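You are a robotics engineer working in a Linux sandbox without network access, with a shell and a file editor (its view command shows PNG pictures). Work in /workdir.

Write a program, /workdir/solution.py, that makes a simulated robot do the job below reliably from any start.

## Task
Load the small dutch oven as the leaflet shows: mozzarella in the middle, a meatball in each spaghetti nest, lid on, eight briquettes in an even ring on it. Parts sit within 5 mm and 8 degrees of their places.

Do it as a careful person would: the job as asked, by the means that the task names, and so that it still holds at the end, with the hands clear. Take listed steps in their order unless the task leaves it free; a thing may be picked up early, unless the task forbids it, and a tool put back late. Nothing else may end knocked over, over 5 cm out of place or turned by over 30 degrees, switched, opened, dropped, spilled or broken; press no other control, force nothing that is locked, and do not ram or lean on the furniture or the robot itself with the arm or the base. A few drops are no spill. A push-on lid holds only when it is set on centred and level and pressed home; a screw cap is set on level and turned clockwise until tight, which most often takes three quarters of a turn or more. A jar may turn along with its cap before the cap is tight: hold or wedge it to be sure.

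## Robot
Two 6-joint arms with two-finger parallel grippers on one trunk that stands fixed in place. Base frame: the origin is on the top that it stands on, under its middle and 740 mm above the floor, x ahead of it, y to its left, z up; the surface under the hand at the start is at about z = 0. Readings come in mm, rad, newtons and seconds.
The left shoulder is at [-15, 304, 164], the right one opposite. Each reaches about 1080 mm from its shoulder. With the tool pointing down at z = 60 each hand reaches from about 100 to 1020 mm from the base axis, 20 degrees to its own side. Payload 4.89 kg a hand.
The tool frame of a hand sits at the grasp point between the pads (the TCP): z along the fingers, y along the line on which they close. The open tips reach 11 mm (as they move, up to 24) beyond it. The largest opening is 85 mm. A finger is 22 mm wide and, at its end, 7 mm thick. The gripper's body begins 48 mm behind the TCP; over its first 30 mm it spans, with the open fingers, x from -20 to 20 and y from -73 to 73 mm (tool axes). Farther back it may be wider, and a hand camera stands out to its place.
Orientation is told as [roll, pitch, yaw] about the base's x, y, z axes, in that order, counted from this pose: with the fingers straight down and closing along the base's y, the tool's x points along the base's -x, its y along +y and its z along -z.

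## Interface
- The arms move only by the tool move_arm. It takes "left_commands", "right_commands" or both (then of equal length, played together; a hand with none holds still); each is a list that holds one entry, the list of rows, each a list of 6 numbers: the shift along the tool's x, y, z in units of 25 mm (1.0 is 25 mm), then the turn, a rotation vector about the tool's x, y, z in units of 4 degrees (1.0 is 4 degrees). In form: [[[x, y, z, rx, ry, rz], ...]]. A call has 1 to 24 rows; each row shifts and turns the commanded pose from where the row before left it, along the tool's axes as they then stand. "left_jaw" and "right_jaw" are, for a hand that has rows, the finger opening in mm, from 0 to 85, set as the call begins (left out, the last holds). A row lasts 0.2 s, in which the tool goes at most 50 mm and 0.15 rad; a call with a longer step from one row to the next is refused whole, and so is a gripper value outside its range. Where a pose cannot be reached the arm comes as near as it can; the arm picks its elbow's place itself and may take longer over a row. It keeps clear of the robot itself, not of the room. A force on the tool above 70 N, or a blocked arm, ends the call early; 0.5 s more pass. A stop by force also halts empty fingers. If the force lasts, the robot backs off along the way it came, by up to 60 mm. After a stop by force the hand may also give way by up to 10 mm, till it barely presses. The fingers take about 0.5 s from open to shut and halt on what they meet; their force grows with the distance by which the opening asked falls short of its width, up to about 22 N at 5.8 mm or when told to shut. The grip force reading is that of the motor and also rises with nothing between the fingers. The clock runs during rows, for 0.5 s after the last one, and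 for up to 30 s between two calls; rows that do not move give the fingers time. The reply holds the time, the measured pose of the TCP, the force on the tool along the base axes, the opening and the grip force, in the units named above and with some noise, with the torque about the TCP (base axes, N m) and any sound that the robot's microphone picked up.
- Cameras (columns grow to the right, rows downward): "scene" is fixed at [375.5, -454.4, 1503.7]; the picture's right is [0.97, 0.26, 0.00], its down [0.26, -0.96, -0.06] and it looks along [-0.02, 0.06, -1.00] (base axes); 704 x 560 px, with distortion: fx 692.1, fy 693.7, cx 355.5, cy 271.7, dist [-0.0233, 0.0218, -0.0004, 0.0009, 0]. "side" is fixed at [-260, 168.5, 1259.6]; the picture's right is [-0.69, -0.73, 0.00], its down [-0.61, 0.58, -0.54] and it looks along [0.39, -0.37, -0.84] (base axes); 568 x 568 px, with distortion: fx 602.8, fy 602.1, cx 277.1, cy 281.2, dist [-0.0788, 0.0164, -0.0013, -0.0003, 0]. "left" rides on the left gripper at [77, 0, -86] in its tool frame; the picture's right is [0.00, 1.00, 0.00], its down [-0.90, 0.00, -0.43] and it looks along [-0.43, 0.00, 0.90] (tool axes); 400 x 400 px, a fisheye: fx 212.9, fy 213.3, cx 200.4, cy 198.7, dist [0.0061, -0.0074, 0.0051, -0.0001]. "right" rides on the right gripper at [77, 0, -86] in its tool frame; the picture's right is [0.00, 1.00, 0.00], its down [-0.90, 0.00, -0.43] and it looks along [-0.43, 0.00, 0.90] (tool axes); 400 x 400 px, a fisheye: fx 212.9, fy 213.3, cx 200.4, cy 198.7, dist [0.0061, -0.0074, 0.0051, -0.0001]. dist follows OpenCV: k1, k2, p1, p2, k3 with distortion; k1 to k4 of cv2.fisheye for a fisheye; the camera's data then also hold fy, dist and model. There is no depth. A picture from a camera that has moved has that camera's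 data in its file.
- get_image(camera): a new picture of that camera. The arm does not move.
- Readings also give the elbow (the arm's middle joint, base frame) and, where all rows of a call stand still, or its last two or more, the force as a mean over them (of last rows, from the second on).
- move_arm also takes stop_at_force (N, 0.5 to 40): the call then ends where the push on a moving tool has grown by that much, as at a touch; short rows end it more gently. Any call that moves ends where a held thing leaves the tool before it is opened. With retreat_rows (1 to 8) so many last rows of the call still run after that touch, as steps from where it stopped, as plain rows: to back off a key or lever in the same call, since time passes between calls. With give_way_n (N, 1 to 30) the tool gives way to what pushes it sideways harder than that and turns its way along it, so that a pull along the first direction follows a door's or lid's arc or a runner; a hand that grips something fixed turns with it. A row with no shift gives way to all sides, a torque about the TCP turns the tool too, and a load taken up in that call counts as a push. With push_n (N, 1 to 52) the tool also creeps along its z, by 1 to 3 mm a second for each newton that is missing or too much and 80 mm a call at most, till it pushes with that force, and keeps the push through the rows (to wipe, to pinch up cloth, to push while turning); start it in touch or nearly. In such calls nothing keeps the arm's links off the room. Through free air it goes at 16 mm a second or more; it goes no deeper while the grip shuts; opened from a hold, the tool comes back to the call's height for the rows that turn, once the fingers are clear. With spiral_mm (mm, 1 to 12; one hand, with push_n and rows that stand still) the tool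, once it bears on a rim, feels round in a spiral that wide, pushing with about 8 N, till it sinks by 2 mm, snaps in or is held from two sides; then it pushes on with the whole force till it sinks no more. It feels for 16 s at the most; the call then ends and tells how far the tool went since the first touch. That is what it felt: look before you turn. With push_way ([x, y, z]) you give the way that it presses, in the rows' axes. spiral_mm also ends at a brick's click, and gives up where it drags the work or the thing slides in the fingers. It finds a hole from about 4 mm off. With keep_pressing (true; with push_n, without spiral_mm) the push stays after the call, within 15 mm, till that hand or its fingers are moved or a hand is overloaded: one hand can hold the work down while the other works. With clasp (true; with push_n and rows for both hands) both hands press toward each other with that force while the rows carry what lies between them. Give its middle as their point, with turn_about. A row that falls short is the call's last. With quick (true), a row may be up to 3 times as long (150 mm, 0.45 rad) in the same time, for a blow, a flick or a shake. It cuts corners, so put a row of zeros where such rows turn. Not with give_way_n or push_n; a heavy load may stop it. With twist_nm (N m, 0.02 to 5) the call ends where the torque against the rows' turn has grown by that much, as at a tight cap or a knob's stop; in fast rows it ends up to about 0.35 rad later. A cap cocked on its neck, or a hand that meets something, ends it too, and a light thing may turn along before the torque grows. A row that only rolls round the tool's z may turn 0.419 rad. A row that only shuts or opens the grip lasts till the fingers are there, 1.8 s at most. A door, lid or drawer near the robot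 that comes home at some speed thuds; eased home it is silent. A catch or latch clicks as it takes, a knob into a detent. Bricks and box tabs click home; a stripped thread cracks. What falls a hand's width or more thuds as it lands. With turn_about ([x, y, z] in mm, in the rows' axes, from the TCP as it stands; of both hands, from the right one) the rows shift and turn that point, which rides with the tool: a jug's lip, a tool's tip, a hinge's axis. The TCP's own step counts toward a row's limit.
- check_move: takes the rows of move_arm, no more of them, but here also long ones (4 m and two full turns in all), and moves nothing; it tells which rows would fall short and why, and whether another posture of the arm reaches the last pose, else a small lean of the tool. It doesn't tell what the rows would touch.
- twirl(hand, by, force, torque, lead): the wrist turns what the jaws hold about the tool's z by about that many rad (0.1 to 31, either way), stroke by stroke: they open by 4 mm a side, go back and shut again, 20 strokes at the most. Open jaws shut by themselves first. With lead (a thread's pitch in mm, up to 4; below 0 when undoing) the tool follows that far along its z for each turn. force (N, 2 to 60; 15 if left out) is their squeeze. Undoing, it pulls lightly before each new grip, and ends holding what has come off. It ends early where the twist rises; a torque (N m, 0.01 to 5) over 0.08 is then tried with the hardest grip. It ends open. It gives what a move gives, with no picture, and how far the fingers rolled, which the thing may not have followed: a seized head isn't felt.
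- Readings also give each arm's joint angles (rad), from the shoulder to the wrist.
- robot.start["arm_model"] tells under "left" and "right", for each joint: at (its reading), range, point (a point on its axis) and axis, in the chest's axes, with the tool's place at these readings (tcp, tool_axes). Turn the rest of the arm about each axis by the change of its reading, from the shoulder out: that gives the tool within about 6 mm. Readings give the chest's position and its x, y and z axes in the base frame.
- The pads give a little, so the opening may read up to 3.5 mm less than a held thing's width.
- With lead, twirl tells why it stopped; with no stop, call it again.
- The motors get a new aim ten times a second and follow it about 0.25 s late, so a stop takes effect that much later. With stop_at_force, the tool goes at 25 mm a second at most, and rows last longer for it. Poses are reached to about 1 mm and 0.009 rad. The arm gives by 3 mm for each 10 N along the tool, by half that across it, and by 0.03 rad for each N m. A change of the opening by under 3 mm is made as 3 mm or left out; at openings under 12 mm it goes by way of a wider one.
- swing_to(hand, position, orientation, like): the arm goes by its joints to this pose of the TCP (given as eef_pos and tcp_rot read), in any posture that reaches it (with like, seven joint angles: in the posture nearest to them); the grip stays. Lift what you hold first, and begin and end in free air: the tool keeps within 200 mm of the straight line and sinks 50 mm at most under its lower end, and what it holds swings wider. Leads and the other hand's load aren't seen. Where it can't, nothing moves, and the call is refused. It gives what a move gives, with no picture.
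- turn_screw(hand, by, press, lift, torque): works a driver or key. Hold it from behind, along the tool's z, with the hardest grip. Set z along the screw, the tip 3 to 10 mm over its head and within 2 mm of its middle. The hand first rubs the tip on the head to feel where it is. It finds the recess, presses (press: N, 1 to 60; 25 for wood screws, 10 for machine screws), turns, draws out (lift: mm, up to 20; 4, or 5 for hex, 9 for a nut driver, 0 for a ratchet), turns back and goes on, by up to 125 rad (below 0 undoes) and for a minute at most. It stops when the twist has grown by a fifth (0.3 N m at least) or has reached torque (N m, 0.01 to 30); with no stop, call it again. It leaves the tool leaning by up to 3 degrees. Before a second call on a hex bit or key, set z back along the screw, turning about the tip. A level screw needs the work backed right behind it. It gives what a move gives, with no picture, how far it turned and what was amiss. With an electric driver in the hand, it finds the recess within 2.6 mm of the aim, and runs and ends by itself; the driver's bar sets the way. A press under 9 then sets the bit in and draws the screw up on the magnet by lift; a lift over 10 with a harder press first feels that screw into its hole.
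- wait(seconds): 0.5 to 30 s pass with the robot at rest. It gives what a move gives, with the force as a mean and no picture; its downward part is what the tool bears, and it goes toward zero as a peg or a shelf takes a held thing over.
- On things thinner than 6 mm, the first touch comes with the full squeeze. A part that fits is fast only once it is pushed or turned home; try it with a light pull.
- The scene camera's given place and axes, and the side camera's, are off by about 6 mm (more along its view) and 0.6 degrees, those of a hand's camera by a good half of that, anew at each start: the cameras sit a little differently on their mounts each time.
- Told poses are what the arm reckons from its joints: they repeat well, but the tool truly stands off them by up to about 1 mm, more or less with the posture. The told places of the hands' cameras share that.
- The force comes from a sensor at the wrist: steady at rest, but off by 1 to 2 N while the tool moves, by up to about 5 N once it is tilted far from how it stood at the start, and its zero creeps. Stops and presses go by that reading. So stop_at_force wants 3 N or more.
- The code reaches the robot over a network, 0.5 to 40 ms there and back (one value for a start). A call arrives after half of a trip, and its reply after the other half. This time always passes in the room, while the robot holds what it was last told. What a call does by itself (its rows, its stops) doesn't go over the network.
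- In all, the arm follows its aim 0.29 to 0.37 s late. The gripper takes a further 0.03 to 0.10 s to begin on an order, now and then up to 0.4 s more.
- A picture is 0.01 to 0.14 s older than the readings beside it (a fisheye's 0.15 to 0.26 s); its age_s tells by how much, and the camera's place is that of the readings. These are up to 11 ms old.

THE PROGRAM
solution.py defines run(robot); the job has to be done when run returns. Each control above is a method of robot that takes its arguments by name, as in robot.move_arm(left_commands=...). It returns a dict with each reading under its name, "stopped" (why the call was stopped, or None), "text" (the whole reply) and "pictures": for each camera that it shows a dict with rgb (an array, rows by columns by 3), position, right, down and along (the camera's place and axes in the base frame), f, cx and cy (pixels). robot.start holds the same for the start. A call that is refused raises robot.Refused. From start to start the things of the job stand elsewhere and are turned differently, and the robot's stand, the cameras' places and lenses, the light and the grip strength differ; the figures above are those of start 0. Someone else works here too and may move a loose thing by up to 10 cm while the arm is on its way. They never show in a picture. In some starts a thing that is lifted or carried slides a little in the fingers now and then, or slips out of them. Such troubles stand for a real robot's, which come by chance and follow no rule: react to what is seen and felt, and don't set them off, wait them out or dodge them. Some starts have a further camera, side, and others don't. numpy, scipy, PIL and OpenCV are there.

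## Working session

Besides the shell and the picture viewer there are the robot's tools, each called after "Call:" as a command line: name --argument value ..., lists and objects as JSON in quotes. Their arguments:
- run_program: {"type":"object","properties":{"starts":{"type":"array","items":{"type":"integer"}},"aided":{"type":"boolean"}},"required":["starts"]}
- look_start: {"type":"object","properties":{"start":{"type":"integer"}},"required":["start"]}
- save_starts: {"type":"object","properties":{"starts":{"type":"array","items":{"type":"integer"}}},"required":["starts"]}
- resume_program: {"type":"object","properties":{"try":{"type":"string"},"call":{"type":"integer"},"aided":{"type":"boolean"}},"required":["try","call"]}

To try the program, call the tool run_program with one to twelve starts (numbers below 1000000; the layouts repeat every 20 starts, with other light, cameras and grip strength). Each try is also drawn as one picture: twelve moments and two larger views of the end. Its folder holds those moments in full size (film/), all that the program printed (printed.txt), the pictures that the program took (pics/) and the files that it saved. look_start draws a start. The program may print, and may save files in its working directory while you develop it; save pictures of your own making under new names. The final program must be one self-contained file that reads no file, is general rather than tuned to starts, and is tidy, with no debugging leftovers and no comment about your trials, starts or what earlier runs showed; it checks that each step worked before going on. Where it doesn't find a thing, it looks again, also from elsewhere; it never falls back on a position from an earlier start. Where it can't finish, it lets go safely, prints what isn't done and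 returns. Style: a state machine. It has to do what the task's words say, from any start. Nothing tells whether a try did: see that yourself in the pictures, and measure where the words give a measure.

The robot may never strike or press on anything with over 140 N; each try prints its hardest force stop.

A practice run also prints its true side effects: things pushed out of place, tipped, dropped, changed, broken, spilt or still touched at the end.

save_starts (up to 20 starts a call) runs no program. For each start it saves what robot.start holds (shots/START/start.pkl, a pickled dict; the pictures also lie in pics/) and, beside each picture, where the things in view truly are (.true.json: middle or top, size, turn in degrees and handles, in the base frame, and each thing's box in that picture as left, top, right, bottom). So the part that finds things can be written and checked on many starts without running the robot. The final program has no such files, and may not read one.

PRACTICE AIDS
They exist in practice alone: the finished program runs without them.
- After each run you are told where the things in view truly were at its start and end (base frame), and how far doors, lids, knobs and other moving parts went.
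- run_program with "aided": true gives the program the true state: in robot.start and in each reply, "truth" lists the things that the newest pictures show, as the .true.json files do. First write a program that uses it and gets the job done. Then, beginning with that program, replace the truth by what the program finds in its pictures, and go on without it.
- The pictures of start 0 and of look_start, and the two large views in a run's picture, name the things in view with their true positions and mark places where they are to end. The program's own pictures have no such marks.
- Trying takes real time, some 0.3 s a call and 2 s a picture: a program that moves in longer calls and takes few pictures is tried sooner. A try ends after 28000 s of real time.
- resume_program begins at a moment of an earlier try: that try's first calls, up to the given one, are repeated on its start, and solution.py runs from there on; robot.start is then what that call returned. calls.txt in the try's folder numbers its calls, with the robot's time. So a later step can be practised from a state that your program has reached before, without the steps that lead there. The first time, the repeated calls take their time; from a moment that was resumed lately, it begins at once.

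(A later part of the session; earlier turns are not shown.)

```bash
cd /workdir/dev; cat p_find.py
```

```text
# ---------------------------------------------------------------- finding the large things

TABLE_MIDDLE, TABLE_HALF = np.array([350.0, 0.0, 0.0]), (450, 1000)


def find_oven(views):
    """Rough place of the oven, from the red disc of its sauce; None if it doesn't show."""
    step = 5.0
    grid = level_grid(at_height(TABLE_MIDDLE, SAUCE_Z), *TABLE_HALF, step)
    score = np.zeros(grid.shape[:2])
    for view in views:
        tint, seen = view.sample(cv2.GaussianBlur(view.red, (0, 0), 1), grid)
        red = tint > 0.085
        inside, share = disc_mean(red, seen, 0, SAUCE_RADIUS - 6, step)
        outside, _ = disc_mean(red, seen, SAUCE_RADIUS + 12, SAUCE_RADIUS + 40, step)
        score += np.maximum(inside * share - outside, 0) ** 2
    score = ndimage.gaussian_filter(score, 2)
    best = np.unravel_index(score.argmax(), score.shape)
    return at_height(grid[best], 0) if score[best] > 0.4 ** 2 else None


def page_axes(yaw):
    """The leaflet's directions: to its reader's left, up the page and out of its face."""
    ahead = heading(yaw)
    return (heading(yaw + math.pi / 2), ahead * math.sin(PAGE_LEAN) + UP * math.cos(PAGE_LEAN),
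            UP * math.sin(PAGE_LEAN) - ahead * math.cos(PAGE_LEAN))


def find_leaflet(view, oven):
    """The leaflet behind the oven, from the blank margin of its page; None if it doesn't show."""
    along = np.linspace(-0.48, 0.48, 30) * PAGE_WIDTH
    upward = np.linspace(0.03, 0.7, 15) * PAGE_HEIGHT
    border = np.array([(u, 0, 0, 1) for u in along]
                      + [(way * PAGE_WIDTH / 2, v, -way, 0) for v in upward for way in (-1, 1)])
    yellow = cv2.GaussianBlur(view.tint(0.5, 0.5, -1), (0, 0), 0.7)

    def best(middle, half, step, yaws):
        places = level_grid(middle, *half, step).reshape(-1, 1, 3)
        found = []
        for yaw in yaws:
            axes = np.array(page_axes(yaw)[:2])
            (inner, seen), (outer, also) = (
                view.sample(yellow, places + (border[:, :2] + way * step * border[:, 2:]) @ axes) for way in (1, -1))
            score = (np.tanh((inner - outer) / 0.02) * (seen & also)).sum(1) / ((seen & also).sum(1) + 30)
            found.append((score.max(), yaw, places[score.argmax(), 0]))
        return max(found, key=lambda entry: entry[0])

    _, yaw, place = best(oven + [180, 0, 0], (110, 350), 10, np.arange(-16, 17, 4) * DEG)
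    score, yaw, place = best(place, (12, 20), 4, yaw + np.arange(-3, 4) * DEG)
    return Spot(place, yaw) if score > 0.25 else None


@dataclass(frozen=True)
class Ring:
    """A circular edge, across which the feature rises outwards by at least `slope` a mm."""
    radius: float
    z: float
    feature: callable
    slope: float
    hidden_from: float  # a camera this far out on a side doesn't see the edge there


AROUND = heading(np.arange(0, 360, 3) * DEG)
OVEN_RINGS = (Ring(SAUCE_RADIUS, SAUCE_Z, lambda view: view.rgb[..., 1] - view.rgb[..., 0], 0.8, 100),
              Ring(RIM_RADIUS, RIM_Z, lambda view: view.grey, 1.5, 90))
LID_RINGS = (Ring(99.2, LID_FACE, lambda view: -view.grey, 1.0, 70),
             Ring(104.6, LID_EDGE, lambda view: view.grey, 1.5, 70))
MOUNT_LEEWAY = np.array([3, 3, 3, 0.4 * DEG, 0.4 * DEG, 0.4 * DEG])


def soften(misses):
    """Takes the weight off large misses."""
    return misses / np.sqrt((np.hypot(1, misses / 0.4) + 1) / 2)


def fit_rings(views, rings, rough, free=(1, 1, 0, 0, 0), calibrate=False):
    """Fits a round thing to its edges; None if they aren't there.

    Gives its place, its axis and the cameras' mount. `free` tells which of x, y, z and the
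    two tilts may change.
    """
    leeway = np.r_[np.multiply(free, [40, 40, 15, 0.15, 0.15]), MOUNT_LEEWAY * calibrate]
    images = [[ring.feature(view) for ring in rings] for view in views]

    def unpack(guess):
        values = np.zeros(11)
        values[leeway > 0] = guess * leeway[leeway > 0]
        return rough + values[:3], Rotation.from_rotvec([*values[3:5], 0]).as_matrix(), values[5:]

    def misses(guess):
        place, axes, mount = unpack(guess)
        found = []
        for view, ring, pixels in edges:
            if calibrate:
                view.remount(mount)
            centre, rays = place + ring.z * axes[:, 2], view.rays(pixels)
            hits = view.place + rays * ((centre - view.place) @ axes[:, 2] / (rays @ axes[:, 2]))[:, None]
            found.append(length(hits - centre) - ring.radius)
        return found

    fit = np.zeros(np.count_nonzero(leeway))
    for reach in (16, 6, 3):
        place, axes, _ = unpack(fit)
        outward, edges, in_sight = AROUND @ axes.T, [], []
        for view, features in zip(views, images):
            for ring, image in zip(rings, features):
                circle = place + ring.z * axes[:, 2] + ring.radius * outward
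                offset, slope, seen = trace(view, image, circle, outward, reach)
                seen &= outward @ (view.place - place) < ring.hidden_from
                in_sight.append(seen.sum())
                pixels = view.project(circle + offset[:, None] * outward)
                edges.append((view, ring, pixels[seen & (slope > ring.slope)]))
        fit = least_squares(lambda guess: np.r_[soften(np.concatenate(misses(guess))), guess], fit).x
    hits, in_sight = np.reshape([[np.sum(abs(miss) < 1) for miss in misses(fit)], in_sight], (2, len(views), -1))
    shown = np.all(hits.sum(1) > np.maximum(0.32 * in_sight.sum(1), 16)) and np.all(hits >= 0.12 * in_sight)
    return unpack(fit) if shown else None


def find_ears(views, centre):
    """The oven's turn: the direction, away from the robot, that is square to its ears."""
    angles = np.arange(0, 360, 0.5) * DEG
    points = at_height(centre, EAR_Z) + heading(angles) * np.linspace(EAR_REACH - 14, EAR_REACH - 7, 5)[:, None, None]
    outside = at_height(centre, EAR_Z) + heading(angles) * np.linspace(EAR_REACH + 4, EAR_REACH + 9, 3)[:, None, None]
    flank, tip, half_width = 0, 0, 24
    for view in views:
        (ear, seen), (beyond, also) = view.sample(view.shade, points), view.sample(view.shade, outside)
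        ear, seen = ear.mean(0), seen.all(0)
        slope = ndimage.gaussian_filter1d(ear, 1.5, order=1, mode="wrap")
        rise = np.tanh(slope / 0.1) * ndimage.minimum_filter1d(seen, 7)
        darker = np.tanh((beyond.mean(0) - ear) / 0.3) * seen * also.all(0)
        flank += ndimage.gaussian_filter1d(np.roll(rise, -half_width) - np.roll(rise, half_width), 2, mode="wrap")
        tip += ndimage.uniform_filter1d(darker, 30, mode="wrap")
    score = (flank + tip).reshape(2, -1).sum(0)
    near = score.argmax() + np.arange(-10, 11)
    weights = np.maximum(flank.reshape(2, -1).sum(0).take(near, mode="wrap"), 0) ** 2 + 1e-9
    return wrap(np.average(near, weights=weights) * 0.5 * DEG - math.pi / 2, math.pi)


def outline_match(view, image, grid, step, points, normals, noise):
    """For each cell of a level grid, how well the image's slopes point out of an outline round it."""
    values, seen = view.sample(image, grid)
    seen = ndimage.binary_erosion(seen, iterations=2).astype(np.float32)
    slopes = np.array([ndimage.gaussian_filter(values, 1.2, order=order) / step for order in ((1, 0), (0, 1))])
    slopes *= seen / np.sqrt(np.sum(slopes ** 2, 0) + noise ** 2)
    cells = np.round(points[:, :2] / step).astype(int)
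    half, sums = abs(cells).max(), []
    for layer, weights in ((slopes[0], normals[:, 0]), (slopes[1], normals[:, 1]), (seen, 1.0)):
        kernel = np.zeros((2 * half + 1,) * 2, np.float32)
        np.add.at(kernel, tuple(cells.T + half), weights / len(cells))
        sums.append(cv2.filter2D(layer, -1, kernel, borderType=cv2.BORDER_CONSTANT))
    return (sums[0] + sums[1]) / np.maximum(sums[2], 0.7)


def peaks(score, grid, step, spacing, least):
    """The cells that are best within a spacing, best first."""
    top = (score == ndimage.maximum_filter(score, 2 * round(spacing / step) + 1)) & (score > least)
    return grid[top][np.argsort(-score[top])]


def spot_lids(view, centre, reach):
    """Rough places, best first, of what may be the lid on the level of a centre."""
    step = 3.0
    grid = level_grid(centre + UP * LID_EDGE, reach + LID_RADIUS, reach + LID_RADIUS, step)
    score = outline_match(view, view.shade, grid, step, AROUND * LID_RINGS[1].radius, AROUND, 0.03)
    return [place - UP * LID_EDGE for place in peaks(score, grid, step, 60, 0.4) if apart(place, centre) < reach]


def find_bar(views, place, axes):
    """The direction of the lid's handle, from the long edges of its bar and from its posts."""
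    angles = np.arange(0, 180, 0.5) * DEG
    along, across = heading(angles)[:, None] @ axes.T, heading(angles + math.pi / 2)[:, None] @ axes.T
    middle = place + axes[:, 2] * (LID_TOP - 1.5) + along * np.linspace(-20, 20, 15)[:, None]
    score = 0
    for view in views:
        bands, seen = zip(*(view.sample(view.shade, middle + across * shift) for shift in np.arange(-12, 12.1, 0.5)))
        seen = np.array(seen[1:]) & np.array(seen[:-1])
        score = score + np.sum(((np.diff(bands, axis=0) * seen).sum(2) / (seen.sum(2) + 3)) ** 2, 0)
    score = ndimage.gaussian_filter1d(score, 2, mode="wrap")
    return angles[score.argmax()]


def fit_lid(views, rough):
    """The lid near a rough place, or None. It counts as level unless it fits only with a tilt;
    then it is given the place under its handle."""
    fit = fit_rings(views, LID_RINGS, rough, (1, 1, 1, 0, 0)) or fit_rings(views, LID_RINGS, rough, (1, 1, 1, 1, 1))
    if fit is None:
        return None
    place, axes, _ = fit
    place[2] = next((level for level in (0, LID_SEAT) if abs(place[2] - level) < 2), place[2])
    lid = Spot(place + (axes[:, 2] - UP) * LID.grip_z, find_bar(views, place, axes), LID, axis=axes[:, 2])
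    return None if top_colour(views[0], lid, 0.3, 0.6)[0] > 0.05 else lid


# ---------------------------------------------------------------- finding the small parts

def unlike(view, kind):
    """An image that is low on a kind of part and rises at its outline."""
    if kind.colour:
        return np.hypot(view.red - kind.colour[0], view.green - kind.colour[1]) * 5
    return -15 * view.green - 0.7 * view.shade if kind is MOZZARELLA else view.shade


def plan_outline(kind, yaw):
    """A part's outline of radius 1, seen from above, and its outward normals."""
    power, way = 3.0 if kind.period else 2.0, AROUND[::2]
    points = way / np.sum(abs(way) ** power, 1, keepdims=True) ** (1 / power)
    normals = np.sign(points) * abs(points) ** (power - 1)
    turn = Rotation.from_rotvec(UP * yaw)
    return turn.apply(points), turn.apply(normals / length(normals)[:, None])


def silhouette(view, spot):
    """The points of a part that make its outline in a view, and their outward normals."""
    outline, normals = plan_outline(spot.kind, spot.yaw)
    radii, heights = np.array(spot.kind.profile).T
    points = spot.place + outline[:, None] * radii[:, None] + UP * heights[:, None]
    spread = np.sum((points - view.place) * normals[:, None], -1) / (view.place[2] - points[..., 2])
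    return points[np.arange(len(points)), spread.argmax(1)], normals


def spot_parts(view, kind, centre, reach):
    """Rough spots, best first, of what may be parts of a kind on the level of a centre."""
    radius, z = max(kind.profile)
    step, image = 1.5, unlike(view, kind)
    grid = level_grid(centre + UP * z, reach + radius, reach + radius, step)
    yaws = np.arange(0, kind.period or 1e-3, 15 * DEG)
    scores = np.array([outline_match(view, image, grid, step, points * radius, normals, 0.012)
                       for points, normals in (plan_outline(kind, yaw) for yaw in yaws)])
    cells = peaks(scores.max(0), np.moveaxis(np.indices(grid.shape[:2]), 0, -1), step, radius * 0.8, 0.42)
    return [Spot(grid[row, column] - UP * z, yaws[scores[:, row, column].argmax()], kind)
            for row, column in cells[:30] if apart(grid[row, column], centre) < reach]


def fit_part(views, rough):
    """Fits a part to its outline, and with two views its height as well; None if it isn't one."""
    kind, spot = rough.kind, replace(rough)
    sink, least = (3, 0.5) if len(views) > 1 else (0.01, 0.62 if kind.colour else 0.76)
    images = [unlike(view, kind) for view in views]
    for reach in (6, 4, 2.5, 2.5):
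        terms, offsets, trust = [], [], []
        for view, image in zip(views, images):
            points, normals = silhouette(view, spot)
            offset, slope, seen = trace(view, image, points, normals, reach)
            rise = np.sum((points - view.place) * normals, 1) / (view.place[2] - points[:, 2])
            turn = np.cross(points - spot.place, normals)[:, 2]
            terms.append(np.c_[normals[:, :2], rise, turn, np.ones(len(rise))][seen])
            offsets.append(offset[seen])
            trust.append(np.clip(slope[seen] / 0.03 - 0.2, 0, 1))
        counts = [len(offset) for offset in offsets]
        if min(counts) < 8 or counts[0] < 22:
            return None
        terms, offsets, trust = np.concatenate(terms), np.concatenate(offsets), np.concatenate(trust)
        prior = np.diag((2 / np.array([30, 30, sink, 1, 0.6])) ** 2)
        pull = prior @ [0, 0, rough.place[2] - spot.place[2], 0, 0]
        change = np.zeros(5)
        for softness in (reach, 2, 1, 0.7, 0.7):
            weights = trust / (1 + ((offsets - terms @ change) / softness) ** 2)
            change = np.linalg.solve(terms.T * weights @ terms + prior, terms.T * weights @ offsets + pull)
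        spot.place, spot.yaw = spot.place + change[:3], spot.yaw + change[3]
    hits = trust * (abs(offsets - terms @ change) < 1.0)
    spot.match = min(share.mean() for share in np.split(hits, np.cumsum(counts)[:-1]))
    if spot.match < least or not looks_like(views[0], spot):
        return None
    spot.axis = -UP if kind is NEST and shows_underside(views[0], spot) else UP
    return spot


def top_colour(view, spot, inner, outer):
    """Median red, green and grey in a ring on a part's top, between shares of its radius."""
    shares = np.linspace(inner, outer, 3)[:, None, None]
    top = spot.place + UP * spot.kind.height * 0.9 + AROUND * spot.kind.radius * shares
    values, seen = zip(*(view.sample(image, top) for image in (view.red, view.green, view.grey)))
    return [np.median(value[seen[0]]) if seen[0].mean() > 0.3 else math.nan for value in values]


def shows_underside(view, nest):
    """Whether a nest is bright in its middle, where it has a dark hollow if it stands upright."""
    (_, green, middle), (_, _, wall) = top_colour(view, nest, 0.1, 0.45), top_colour(view, nest, 0.75, 0.85)
    return middle > 0.8 * wall and green > 0.11


def looks_like(view, spot):
    """Whether a spot has the looks of its kind."""
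    kind = spot.kind
    red, green, grey = top_colour(view, spot, *((0.75, 0.85) if kind is NEST else (0.25, 0.55)))
    if kind.colour:
        return math.hypot(red - kind.colour[0], green - kind.colour[1]) < (0.06 if kind is NEST else 0.04)
    light = grey / view.white
    return abs(red) < 0.03 and abs(green - 0.005) < 0.035 and (light > 0.85 if kind is MOZZARELLA else light < 0.8)


class Mottling:
    """The pattern on the briquettes' faces. It is learnt from those on the tray, and finds them
    on the lid, against which their outlines hardly show."""
    RADIUS = 15
    DISC = length(level_grid(np.zeros(3), RADIUS, RADIUS, 1)) <= RADIUS
    YAWS = np.arange(0, 360, 3) * DEG

    def __init__(self):
        self.faces = []  # for each face that was seen, the patches that show it

    @staticmethod
    def speckles(view, centre, half, yaw=0.0):
        """The fine detail on the tops of briquettes round a place, in cells of a mm, and the cells' places."""
        grid = centre + level_grid(np.zeros(3), half + 6, half + 6, 1) @ Rotation.from_rotvec(-UP * yaw).as_matrix()
        shade, seen = view.sample(view.shade, grid + UP * (BRIQUETTE.height - 3))
        detail = ndimage.gaussian_filter(shade, 0.6) - ndimage.gaussian_filter(shade, 2)
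        return (np.tanh(detail / 0.04) * seen)[6:-6, 6:-6], grid[6:-6, 6:-6]

    def learn(self, view, spot):
        patch = self.speckles(view, spot.place, self.RADIUS, spot.yaw)[0]
        pairs = [(face, np.rot90(patch, turn)) for face in self.faces for turn in range(4)]
        likeness = [np.corrcoef(np.mean(face, 0)[self.DISC], turned[self.DISC])[0, 1] for face, turned in pairs]
        if max(likeness, default=0) > 0.25:
            face, turned = pairs[np.argmax(likeness)]
            face.append(turned)
        else:
            self.faces.append([patch])

    def scores(self, image, face):
        """For each yaw and cell, how well a face fits the image there."""
        pattern = np.mean(face, 0)
        pattern = pattern - pattern[self.DISC].mean()
        own = np.sum(pattern[self.DISC] ** 2)
        energy = cv2.filter2D(image ** 2, -1, self.DISC.astype(np.float32))
        return np.array([cv2.filter2D(image, -1, ndimage.rotate(pattern, yaw / DEG, reshape=False) * self.DISC)
                         for yaw in self.YAWS]) / np.sqrt(own * (energy + own))

    def find(self, view, centre, reach):
        """The briquettes on the level of a centre."""
        image, grid = self.speckles(view, centre, reach + self.RADIUS)
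        found = []
        for face in sorted(self.faces, key=len, reverse=True):
            scores = self.scores(image, face)
            for place in peaks(scores.max(0), grid, 1, 20, 0.44):
                near = apart(grid, place) < 3
                weights = np.maximum(scores[:, near] - scores[:, near].max() + 0.05, 0)
                if apart(place, centre) < reach and all(apart(place, spot.place) > 30 for spot in found):
                    found.append(Spot(np.average(grid[near], 0, weights.sum(0)),
                                      np.angle(weights.sum(1) @ np.exp(1j * self.YAWS)), match=scores[:, near].max()))
        return found
```

```bash
cd /workdir/dev; cat p_arm.py p_room.py p_move.py
```

```text
# ---------------------------------------------------------------- the arms' geometry

UPPER_ARM, FOREARM, WRIST_SIDE, WRIST_LINK, WRIST_TO_TCP = 425.0, 392.0, 134.0, 100.0, 242.0
DRUM_OFFSET, DRUM_RADIUS = 132.0, 87.0


def hand_balls(opening):
    """Balls [x, y, z, radius] in the tool's axes that cover the gripper and its camera."""
    half, tip = opening / 2, tip_reach(opening)
    body = [[0, 0, -z, 42] for z in (92, 125, 165)] + [[80, 0, -92, 21], [86, 0, -106, 24], [60, 0, -125, 18]]
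    finger = [[0, 36 + half * 0.38, -66, 22], [0, half + 18, tip - 57, 15], [0, 18, -68, 24],
              [0, half + 8, tip - 34, 12]]
    for across, out, back, radius in (((-9, 9), 25.7, 50, 7), ((-13, 13), 7.7, 44.5, 7),
                                      ((-4, 4), 6, 21, 7), ((-7.5, 0, 7.5), 3.5, 3.5, 3.5)):
        finger += [[x, half + out, tip - back, radius] for x in across]
    return np.array(body + [[x, side * y, z, radius] for x, y, z, radius in finger for side in (-1, 1)], float)


def load_balls(kind):
    """Balls, from the TCP and along the base's axes, that cover a thing in the hand."""
    if kind is LID:
        return np.array([[*(way[:2] * 95), -41, 13] for way in AROUND[::5]] + [[0, 0, -41, 13]])
    return np.array([[0.0, 0, -15, 22]] if kind else np.zeros((0, 4)))


def gap_between(balls, others):
    """Smallest gap, for each pose, between two sets of balls."""
    balls, others = balls.astype(np.float32)[:, :, None], others.astype(np.float32)[:, None]
    square = sum((balls[..., axis] - others[..., axis]) ** 2 for axis in range(3))
    return (np.sqrt(square) - balls[..., 3] - others[..., 3]).min((1, 2))


class Chain:
    """Inverse kinematics of one arm, and the balls that cover its links."""

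    def __init__(self, shoulder):
        self.shoulder = shoulder
        self.sign = 1.0 if shoulder[1] < 0 else -1.0

    def to_polar(self, poses):
        """[swivel, reach and height of the wrist, yaw against the swivel, lean]."""
        wrist = poses[..., :3] - WRIST_TO_TCP * tool_axes(poses)[..., 2] - self.shoulder
        reach = np.sqrt(np.maximum(length(wrist[..., :2]) ** 2 - WRIST_SIDE ** 2, 1.0))
        swivel = wrap(np.arctan2(wrist[..., 1], wrist[..., 0]) - self.sign * np.arctan2(WRIST_SIDE, reach))
        return np.stack([swivel, reach, wrist[..., 2], wrap(poses[..., 3] - swivel), poses[..., 4]], -1)

    def from_polar(self, polar):
        swivel = polar[..., 0]
        wrist = (self.shoulder + heading(swivel) * polar[..., 1, None] + UP * polar[..., 2, None]
                 + heading(swivel + self.sign * math.pi / 2) * WRIST_SIDE)
        poses = np.concatenate([wrist, (swivel + polar[..., 3])[..., None], polar[..., 4:]], -1)
        poses[..., :3] += WRIST_TO_TCP * tool_axes(poses)[..., 2]
        return poses

    def posture(self, poses, tool, load):
        """For each pose the balls of the links and those of the tool and its load, and how far the
        arm is, in mm or like measure, from the limits of the joints and from meeting itself."""
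        axes, polar = tool_axes(poses), self.to_polar(poses)
        out, side = heading(polar[:, 0]), heading(polar[:, 0] + self.sign * math.pi / 2)
        wrist = poses[:, :3] - WRIST_TO_TCP * axes[..., 2]
        link = self.sign * np.cross(axes[..., 2], side)
        spread = length(link)
        link = link / np.maximum(spread, 1e-6)[:, None]
        fore_end = wrist - WRIST_LINK * link - WRIST_SIDE * side
        far, high = np.sum((fore_end - self.shoulder) * out, -1), fore_end[:, 2] - self.shoulder[2]
        span = np.hypot(far, high)
        inner = (UPPER_ARM ** 2 + span ** 2 - FOREARM ** 2) / (2 * UPPER_ARM * span)
        lift = np.arctan2(far, high) - np.arccos(np.clip(inner, -1, 1))
        elbow = self.shoulder + UPPER_ARM * (out * np.sin(lift)[:, None] + UP * np.cos(lift)[:, None])
        roll = np.arctan2(np.sum(axes[..., 2] * np.cross(-link, axes[..., 0]), -1), np.sum(-link * axes[..., 0], -1))
        fore = fore_end - elbow
        bend = wrap(np.arctan2(np.sum(fore * out, -1), fore[:, 2])
                    + np.arctan2(link[:, 2], np.sum(link * out, -1)) - 1.8)

        def rod(start, end, radius, count):
            centres = start[:, None] + (end - start)[:, None] * np.linspace(0, 1, count)[:, None]
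            return np.concatenate([centres, np.full((len(poses), count, 1), radius)], -1)

        top = np.broadcast_to(self.shoulder, elbow.shape)
        column = rod(top - 130 * UP, top, 75, 3)
        upper = rod(top + DRUM_OFFSET * side, elbow + DRUM_OFFSET * side, DRUM_RADIUS, 10)
        forearm = rod(elbow + 7 * side, fore_end + 7 * side, 48, 10)
        wrists = np.concatenate([rod(fore_end, fore_end + 127 * side, 48, 4), rod(wrist - 125 * link, wrist, 48, 3),
                                 rod(wrist - 26 * axes[..., 2], wrist + 36 * axes[..., 2], 46, 2)], 1)
        hand = np.concatenate([poses[:, None, :3] + np.einsum("nij,kj->nki", axes, tool[:, :3]),
                               np.broadcast_to(tool[:, 3:], (len(poses), len(tool), 1))], -1)
        hand = np.concatenate([hand, poses[:, None, :4] * [1, 1, 1, 0] + load], 1)
        root = np.concatenate([column, upper], 1)
        ease = np.min([gap_between(wrists, root), gap_between(hand, root) - 18, gap_between(hand, forearm) - 12,
                       span - 150, (800 - span) / 2, polar[:, 1] - 140, 150 * (lift + 1.5), 150 * (spread - 0.3),
                       150 * (2.8 - abs(polar[:, 0])), 150 * (2.95 - abs(roll)), 150 * (2.8 - abs(bend))], 0)
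        return np.concatenate([root, forearm, wrists], 1), hand, ease


# ---------------------------------------------------------------- what is known of the room

POLE = np.array([[-10 - 0.2 * z, 0, z + 70, 55] for z in range(0, 700, 50)] + [[35, 0, 70, 48]], float)


def corner_gap(outside, above):
    """Gap to a body, from how far a point lies beside it and above it."""
    return np.hypot(np.maximum(outside, 0), np.maximum(above, 0)) + np.minimum(np.maximum(outside, above), 0)


def wall_gap(balls, centre, foot, top):
    """Gap to a thin round wall whose section runs from foot to top, both (radius, z)."""
    section, run = np.stack([apart(balls, centre), balls[..., 2] - centre[2]], -1) - foot, np.subtract(top, foot)
    return length(section - np.clip(section @ run / (run @ run), 0, 1)[..., None] * run) - 2.5


@dataclass
class Room:
    oven: Spot = None
    leaflet: Spot = None
    things: list = field(default_factory=list)
    ground: list = field(default_factory=list)  # [x, y, radius] of the patches where the kit was seen

    def gap(self, balls, taken=None):
        """Smallest gap, for each pose, from balls to the room; they may touch what is to be taken."""
        place, ears = self.oven.place, self.oven.yaw + math.pi / 2
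        gaps = [balls[..., 2], wall_gap(balls, place, (85, 0), (RIM_RADIUS - 2.5, RIM_Z - 2.5))]
        gaps += [length(balls[..., :3] - place - heading(ears + turn * DEG) * (EAR_REACH - 12) - UP * (EAR_Z - 6)) - 13
                 for turn in (-7, 7, 173, 187)]
        posts = [(place, SAUCE_RADIUS, SAUCE_Z)]
        for thing in self.things:
            if thing.kind is LID:
                gaps.append(wall_gap(balls, thing.place, (102, 3), (LID_RADIUS - 1.5, LID_EDGE - 2)))
                posts.append((thing.place, 100, thing.place[2] + LID_FACE))
                posts += [(thing.place + heading(thing.yaw) * shift, 8, thing.place[2] + LID_TOP)
                          for shift in (-18, -6, 6, 18) if thing is not taken]
            elif thing is not taken:
                posts.append((thing.place, thing.kind.radius, thing.place[2] + thing.kind.height))
        gaps += [corner_gap(apart(balls, place) - radius, balls[..., 2] - top) for place, radius, top in posts]
        if self.leaflet:
            left, _, face = page_axes(self.leaflet.yaw)
            offset = balls[..., :3] - self.leaflet.place
            beside = np.hypot(np.maximum(abs(offset @ left) - PAGE_WIDTH / 2 - 20, 0), np.maximum(offset @ face - 8, 0))
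            gaps.append(corner_gap(beside, offset[..., 2] - PAGE_HEIGHT * math.cos(PAGE_LEAN) - 25))
            gaps.append(PAGE_HEIGHT * math.sin(PAGE_LEAN) + 70 - offset[..., 0])
        return np.minimum((np.min(gaps, 0) - balls[..., 3]).min(1), gap_between(balls, POLE[None]))

    def beyond(self, balls):
        """How far balls lie outside the ground on which the kit was seen."""
        patches = np.array(self.ground)
        return (apart(balls[:, :, None], patches) - patches[:, 2]).min(2)

    def overhang(self, balls):
        """How far low balls reach out over unknown ground."""
        reach = np.minimum(self.beyond(balls), 3 * (170 - balls[..., 2]) + 2 * balls[..., 3]) + balls[..., 3]
        return np.maximum(reach, 0).max(1)

    def unknown_gap(self, balls):
        """Gap to what may stand on unknown ground: the farther out, the higher it may be."""
        flank = (balls[..., 2] - 2.5 * (self.beyond(balls) - 110)) / 2.7
        return (np.maximum(flank, balls[..., 2] - 280) - balls[..., 3]).min(1)

    def free(self, balls, taken):
        return np.minimum(self.gap(balls, taken), self.unknown_gap(balls))

    def lid(self):
        return next((thing for thing in self.things if thing.kind is LID), None)

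    def covered(self):
        return self.lid() is not None and self.lid().place[2] > RIM_Z / 2

    def on_oven(self, spot):
        return apart(spot.place, self.oven.place) < RIM_RADIUS

    def stand(self, kind, place, yaw=0.0):
        """The spot of a small part that stands on whatever there is at a place."""
        z, brim, lid = TRAY_Z, 0.0, self.lid()
        if lid and apart(place, lid.place) < LID_RADIUS:
            z, brim = lid.place[2] + LID_FACE, lid.place[2] + LID_FACE + 7
        elif kind is MEATBALL and (nest := self.nearest(NEST, place, 12)):
            z, brim = nest.place[2] + NEST_FLOOR, nest.place[2] + NEST.height
        elif apart(place, self.oven.place) < RIM_RADIUS:
            z = SAUCE_Z
        return Spot(at_height(place, z), yaw, kind, brim)

    def nearest(self, kind, place, reach):
        near = [thing for thing in self.things if thing.kind is kind and apart(thing.place, place) < reach]
        return min(near, key=lambda thing: apart(thing.place, place), default=None)

    def add(self, thing):
        self.things.append(thing)
        self.ground.append([*thing.place[:2], thing.kind.radius + 12])

    def shows(self, view, thing):
        """Whether a view has a good sight of where a thing stands."""
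        rim = thing.middle + AROUND[::10] * thing.kind.radius
        share = (view.place[2] - RIM_Z) / (view.place[2] - thing.middle[2])
        through = apart(view.place + (rim - view.place) * share, self.oven.place) < RIM_RADIUS
        in_open_oven = self.on_oven(thing) and not self.covered()
        hidden = thing.place[2] < RIM_Z / 2 and (not through.all() if in_open_oven else through.any())
        steep = apart(view.place, thing.place) < 0.7 * (view.place[2] - thing.middle[2])
        return steep and not hidden and view.sample(view.clear, rim[None])[1].mean() > 0.8

    def hides(self, eye, point):
        """Whether the leaflet, whose drawings look like parts, lies on a line of sight."""
        left, upward, face = page_axes(self.leaflet.yaw)
        before, behind = (eye - self.leaflet.place) @ face, (point - self.leaflet.place) @ face
        hit = eye + (point - eye) * before / (before - behind + 1e-9) - self.leaflet.place
        return before * behind < 0 and abs(hit @ left) < PAGE_WIDTH / 2 + 15 and hit @ upward < PAGE_HEIGHT + 25


# ---------------------------------------------------------------- moving an arm

class Snag(Exception):
    """A step didn't go as it should."""


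LEANS = np.array([0, 7, -7, 14, -14, 21, -21, 28, -28, 35, 42, 49]) * DEG
WAY_UP = (0, 15, 35, 60, 85, 115)
HOVER = 35.0             # a hand stops this far above a place, to look and then to feel its way down
LID_HOVER = 70.0         # leaves room for a lid that hangs askew
SIGHT_ANGLE = 13 * DEG   # between the tool's z and the line of sight to what is looked at
STROKE = 4.5             # of the jaws on a delicate thing: short, but more than the least they can make
FAINT_GRIP = 0.25        # newtons: the pads touch something
LIGHT_GRIP = 1.1         # newtons: enough to lift a delicate thing


class Arm:
    """One arm: weighs poses, finds ways between them, moves and takes pictures."""

    def __init__(self, robot, side, room):
        self.robot, self.side, self.room = robot, side, room
        start = robot.start
        shoulder = np.array(start["arm_model"][side]["point"][0]) @ np.array(start["chest axes"])
        self.chain = Chain(shoulder + start["chest position"])
        self.other = None    # the other arm
        self.mount = None    # the camera's correction, once it is measured
        self.load = None     # the kind of thing that is in the hand
        self.looks = []      # what it has looked at since its last grip, and at which yaw
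        self.misses = []     # the poses in which a grip has failed
        self.shift = np.zeros(3)           # from the told TCP to where the camera would see it
        self.doubt = np.diag([1.0, 1, 0])  # the covariance of that shift
        self.dice = np.random.default_rng(0)
        self.read(start)
        self.rest = self.pose

    def read(self, reply):
        self.axes = Rotation.from_euler("xyz", reply[self.side + "_tcp_rot"]).as_matrix() @ TOOL_DOWN
        self.pose = np.r_[reply[self.side + "_eef_pos"] + self.shift, math.atan2(-self.axes[0, 1], self.axes[1, 1]),
                          math.atan2(self.axes[2, 0], -self.axes[2, 2])]
        self.opening = float(np.clip(reply[self.side + "_gripper_width"], 0, 85))
        self.squeeze = reply[self.side + "_grasp_force"]
        self.force = np.array(reply[self.side + "_contact_force"])

    # ------------------------------------------------------------ planning

    def gaps(self, poses, opening, load, other_pose):
        """For each pose the arm's ease, its links' gap to the room, and the balls of the hand and of its load."""
        tool = hand_balls(opening)
        links, hand, ease = self.chain.posture(poses, tool, load_balls(load))
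        hand, carried = hand[:, :len(tool)], hand[:, len(tool):]
        other = np.concatenate(self.other.chain.posture(other_pose[None], hand_balls(85)[:10], load_balls(None))[:2], 1)
        between = gap_between(np.concatenate([links, hand[:, :10], carried], 1), other) - 20
        return np.minimum(ease, between), self.room.gap(links[:, 3:]) - 6, hand, carried

    def swivel_range(self):
        """The swivels that the shoulder's drum, which sticks out sideways, can get to past the oven."""
        swivels = np.arange(-160, 161) * DEG
        drum = self.chain.shoulder + DRUM_OFFSET * heading(swivels + self.chain.sign * math.pi / 2)
        free = self.room.gap(np.c_[drum, np.full(len(drum), DRUM_RADIUS)][:, None]) > 6
        stretches, _ = ndimage.label(free)
        own = stretches == stretches[np.argmin(abs(swivels - self.chain.to_polar(self.pose)[0]) + 9 * ~free)]
        return swivels[own].min(), swivels[own].max()

    def cost(self, poses, opening, heights=(0,), taken=None, load=None):
        """How awkward each pose is, and the way up from it; infinite if it can't be had."""
        flat = poses.reshape(-1, 5)
        swivel, (least, most) = self.chain.to_polar(flat)[:, 0], self.swivel_range()
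        cost = np.where((swivel < least) | (swivel > most), np.inf, 0.0)
        for height in heights:
            open_ = np.isfinite(cost)
            if open_.any():
                ease, links, hand, _ = self.gaps(raised(flat[open_], height), opening, load, self.other.rest)
                gap = self.room.free(hand, taken)
                tight = np.exp(-np.maximum([ease / 20, links / 12, gap / 3], -1)).T @ [2, 3, 3]
                worse = np.where(np.min([ease, links, gap + 2], 0) < 0, np.inf, tight + self.room.overhang(hand) / 120)
                cost[open_] = np.maximum(cost[open_], worse)
        return cost.reshape(poses.shape[:-1])

    def travel(self, poses):
        """A small cost for the turn of the wrist that it takes to get to each pose."""
        return abs(self.chain.to_polar(poses)[..., 3] - self.chain.to_polar(self.pose)[3]) / 8

    def steps(self, begin, end, stride):
        """Poses, a row apart, on the way between two that is straight in polar terms."""
        begin, end = self.chain.to_polar(begin), self.chain.to_polar(end)
        change = np.diff(self.chain.from_polar(np.linspace(begin, end, 21)), axis=0) * 20
        rows = max(length(change[:, :3]).max() / stride, length(change[:, 3:]).max() / 0.125,
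                   abs(end[0] - begin[0]) / 0.09)
        pace = np.r_[0.5, np.ones(max(math.ceil(rows) - 1, 0)), 0.5]
        return self.chain.from_polar(begin + (end - begin) * (np.cumsum(pace) / pace.sum())[:, None])

    def detours(self, goal, count):
        """The corners of ways to a pose, best first: up, across and down at several levels, then a number
        of ways across through poses that are drawn at random. The lid goes high, since it may tip in the fingers."""
        low, high = sorted((self.pose[2], goal[2]))
        wanted = high if self.load is LID else low
        levels = sorted({max(level, low) for level in (wanted, 90, 130, 170, 210, 260, 330, 420)},
                        key=lambda level: (level < wanted, abs(level - wanted)))
        ends = np.array([[raised(pose, max(level - pose[2], 0)) for pose in (self.pose, goal)] for level in levels])
        yield from ([self.pose, *pair, goal] for pair in ends)
        least, most = self.swivel_range()
        ends = self.chain.to_polar(ends[self.dice.integers(len(ends), size=count)])
        drawn = self.dice.uniform([least, 250, 200, -2.8, -0.3], [most, 700, 620, 2.8, 0.8], (count, 2, 5))
        vias = np.choose(self.dice.integers(3, size=drawn.shape), [ends[:, :1], ends[:, 1:], drawn])
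        ways = np.concatenate([ends[:, :1], vias, ends[:, 1:]], 1)
        lengths = length(np.diff(ways, axis=1) * [500, 1, 1, 150, 150]).sum(1) + ways[:, 0, 2] + ways[:, -1, 2]
        yield from ([self.pose, *self.chain.from_polar(way), goal] for way in ways[np.argsort(lengths)])

    def path(self, corners, stride):
        legs = [(begin, end) for begin, end in zip(corners, corners[1:]) if length(end - begin) > 1e-6]
        return np.concatenate([corners[:1]] + [self.steps(begin, end, stride) for begin, end in legs])

    def clears(self, path, taken):
        """Whether a path clears the room. It has to keep a wider margin away from its ends,
        and may lead out of a tight place but not further into it."""
        aside = np.min([apart(path, end) + 150 * length(wrap(path[:, 3:] - end[3:])) for end in path[[0, -1]]], 0)
        ease, links, *balls = self.gaps(path, self.opening, self.load, self.other.pose)
        slack = np.array([ease, links, self.room.free(np.concatenate(balls, 1), taken) - np.clip(aside - 3, 2, 15)])
        return np.all(slack >= np.minimum(np.maximum.accumulate(slack, 1), 0) - 1)

    def routes(self, goal, taken, count):
        """The rows' poses of the ways to a pose that clear the room, between the rows as well."""
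        for corners in self.detours(goal, count):
            path = self.path(corners, 30 if self.load else 42)
            if self.clears(path, taken) and self.clears(self.path(corners, 7), taken):
                yield path

    # ------------------------------------------------------------ moving

    def rows(self, poses):
        """Rows for move_arm that lead through poses from the measured one."""
        places, axes = np.vstack([self.pose[:3], poses[:, :3]]), np.concatenate([self.axes[None], tool_axes(poses)])
        shifts = np.einsum("nij,ni->nj", axes[:-1], np.diff(places, axis=0))
        turns = Rotation.from_matrix(np.einsum("nij,nik->njk", axes[:-1], axes[1:])).as_rotvec()
        return np.c_[shifts / 25, turns / (4 * DEG)].tolist()

    def send(self, rows, **options):
        """Plays rows. True if they ended at a touch that was asked for."""
        for first in range(0, len(rows), 24):
            reply = self.robot.move_arm(**{self.side + "_commands": [rows[first:first + 24]]}, **options)
            self.read(reply)
            stopped = reply["stopped"] or ""
            if "left the tool" in stopped:
                self.load = None
            if "as was asked" in stopped:
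                return True
            if stopped or "out of reach" in reply["text"]:
                raise Snag(stopped or "the arm fell short of a pose")
        return False

    def reachable(self, path):
        sparse = path[np.unique(np.linspace(0, len(path) - 1, 24).round().astype(int))]
        try:
            return "short" not in self.robot.check_move(**{self.side + "_commands": [self.rows(sparse)]})["text"]
        except self.robot.Refused:
            return True

    def go(self, poses, costs, hover=0.0, taken=None):
        """Goes to, or hovers over, the best of the poses to which there is a way; gives its index."""
        poses, costs = poses.reshape(-1, 5), (costs + self.travel(poses)).ravel()
        best = np.argsort(costs)[:min(8, np.isfinite(costs).sum())]
        for index, count in [(index, 0) for index in best] + [(index, 400) for index in best[:3]]:
            for path in islice(self.routes(raised(poses[index], hover), taken, count), 12 if count else 2):
                if self.reachable(np.vstack([path, poses[index]])):
                    self.send(self.rows(np.vstack([path[1:], path[-1], path[-1]])))
                    return index
        raise Snag("there is no free way for the " + self.side + " arm")

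    def slide(self, pose, stride, touch=None):
        """Goes straight to a near pose. True if it ended early at a touch of that many newtons."""
        change = np.r_[pose[:3] - self.pose[:3], wrap(pose[3:] - self.pose[3:])]
        count = max(math.ceil(length(change[:3]) / stride), math.ceil(length(change[3:]) / 0.03), 1)
        poses = self.pose + change * np.minimum(np.arange(1, count + 2) / count, 1)[:, None]
        return self.send(self.rows(poses), **({"stop_at_force": touch} if touch else {}))

    def rise(self, height):
        self.slide(raised(self.pose, height), 10)

    def clear_off(self):
        """Rises clear of small parts, and of the oven's rim if that is near."""
        near = apart(self.pose, self.room.oven.place) < RIM_RADIUS + 70
        height = max(min(HOVER + 10, 250 - self.pose[2]), (RIM_Z + 55) * near - self.pose[2])
        if height > 0:
            self.rise(height)

    def jaws(self, opening):
        order = {self.side + "_commands": [[[0.0] * 6] * 4], self.side + "_jaw": float(opening)}
        self.read(self.robot.move_arm(**order))

    def mean_squeeze(self):
        forces = []
        for _ in range(3):
            self.read(self.robot.wait(seconds=0.5))
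            forces.append(self.squeeze)
        return np.mean(forces)

    def holds(self, grip):
        """Whether the jaws bear on a thing of the right width."""
        return abs(self.opening - grip.width) < 8 and (self.squeeze > 3 or self.mean_squeeze() > FAINT_GRIP)

    def shut_on(self, grip):
        """Shuts the jaws; true if they hold the thing. On a delicate one they shut in short
        strokes, each a little further than the last, till the pads just bear."""
        if not grip.feel:
            self.jaws(grip.shut)
            return self.holds(grip)
        asked = grip.shut
        while asked > grip.width - 6:
            if abs(self.opening - asked - STROKE) > 3:
                self.jaws(asked + STROKE)
            self.jaws(asked)
            force = self.mean_squeeze()
            if force > LIGHT_GRIP:
                return True
            asked -= grip.feel / 4 if force > FAINT_GRIP else grip.feel
        return False

    def park(self):
        if length(self.pose[:3] - self.rest[:3]) > 15:
            self.choose_rest()
            self.go(self.rest, np.zeros(()))

    def choose_rest(self):
        """A high pose, swung as far to the arm's own side as the oven lets it."""
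        least, most = self.swivel_range()
        swivel = np.clip(-60 * DEG * self.chain.sign, least + 8 * DEG, most - 8 * DEG)
        self.rest = self.chain.from_polar(np.array([swivel, 340, 510, 0, 0]))

    # ------------------------------------------------------------ looking

    def view(self):
        picture = self.robot.get_image(camera=self.side)["pictures"][self.side]
        return View(picture, self.opening, np.zeros(6) if self.mount is None else self.mount)

    def align(self, miss, yaw):
        """Refines the shift with how far a thing shows from where it was let go at a yaw. Only
        the part along the line on which the jaws close counts, since they centre it there."""
        across = heading(yaw + math.pi / 2)
        gain = self.doubt @ across / (across @ self.doubt @ across + 0.4)
        step = gain * np.clip(miss @ across, -2.5, 2.5)
        self.shift, self.pose = self.shift + step, self.pose + np.r_[step, 0, 0]
        self.doubt = self.doubt - np.outer(gain, across @ self.doubt)

    def lookouts(self, point, distance):
        """Poses that show a point from about a distance, with their costs. Nearly above it is best,
        and a side from which it has just been seen is avoided."""
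        yaws, slants, farther = np.meshgrid(ANY_TURN, np.array([0, -13, 12, -26, 24, 36, 48]) * DEG, [1, 1.2, 1.5])
        poses = np.zeros((*yaws.shape, 5))
        poses[..., 3], poses[..., 4] = yaws, SIGHT_ANGLE + slants
        sight = distance * farther[..., None] * [-math.sin(SIGHT_ANGLE), 0, math.cos(SIGHT_ANGLE)]
        poses[..., :3] = point - np.einsum("...ij,...j->...i", tool_axes(poses), CAMERA_IN_TOOL + sight)
        costs = self.cost(poses, self.opening, load=self.load) + (slants / (14 * DEG)) ** 2 + 6 * (farther - 1)
        for seen, yaw in self.looks:
            costs += (apart(seen, point) < 30) * 3 * np.exp(-(wrap(yaws - yaw) / (60 * DEG)) ** 2)
        return poses, costs

    def look_at(self, point, distance):
        self.go(*self.lookouts(point, distance))
        self.looks.append((point, self.pose[3]))
        return self.view()

    def best_grip(self, thing, goal):
        """The best grip for a thing: the cost of its poses, with the best way to put it on the goal."""
        options = []
        for rank, grip in enumerate(thing.kind.grips):
            takes, puts = (grip_poses(spot, grip, grip.turns, LEANS) for spot in (thing, goal))
            cost = self.cost(takes, grip.opened, WAY_UP, thing, thing.kind) + (LEANS / thing.kind.lean) ** 2 + rank
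            cost += sum(2 * (apart(takes, miss) < 20) * np.cos(takes[..., 3] - miss[3]) ** 2 for miss in self.misses)
            useful = np.isfinite(cost).any(0)
            cost[:, useful] += self.cost(puts[:, useful], grip.released, WAY_UP, thing, thing.kind).min(0)
            options.append((cost, takes, grip))
        return min(options, key=lambda option: option[0].min())

    def best_drag(self, lid, goal):
        """The best way to pull the lid towards the leaflet by its rim: a cost that includes
        the grip afterwards, the pose of the shut fingers inside the rim, and the shift."""
        options, home = [(np.inf, None, None)], lid.place
        others = replace(self.room, things=[thing for thing in self.room.things if thing is not lid])
        rim = np.c_[AROUND[::3] * (LID_RADIUS - 8), np.full(len(AROUND[::3]), 8)]
        for way in ANY_TURN:
            poses = np.zeros((5, 4, 5))
            poses[..., 3], poses[..., 4] = way + np.arange(-60, 61, 30)[:, None] * DEG, np.array([0, 14, 25, 35]) * DEG
            poses[..., :3] = home + heading(way) * (LID_RINGS[0].radius - 21) - tool_axes(poses)[..., 2] * tip_reach(0)
            poses[..., 2] += LID_FACE + 3 + 11 * np.sin(poses[..., 4])
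            cost = self.cost(poses, 0, WAY_UP) + (poses[..., 4] / (35 * DEG)) ** 2
            for shift in heading(way) * np.arange(35, 180, 35)[:, None]:
                lid.place = home + shift
                lifted = rim + np.c_[lid.place + UP * np.array([[24], [60], [95]]), np.zeros(3)][:, None]
                if (np.isinf(cost).all() or others.gap(lifted).min() < 10
                        or apart(lid.place, self.chain.shoulder) < LID_RADIUS + 90
                        or apart(lid.place, others.leaflet.place) > apart(home, others.leaflet.place)):
                    break
                cost = np.maximum(cost, self.cost(poses + np.r_[shift, 0, 0], 0, WAY_UP))
                options.append((cost.min() / 3 + length(shift) / 150 + self.best_grip(lid, goal)[0].min(),
                                poses[np.unravel_index(cost.argmin(), cost.shape)], shift))
            lid.place = home
        return min(options, key=lambda option: option[0])
```

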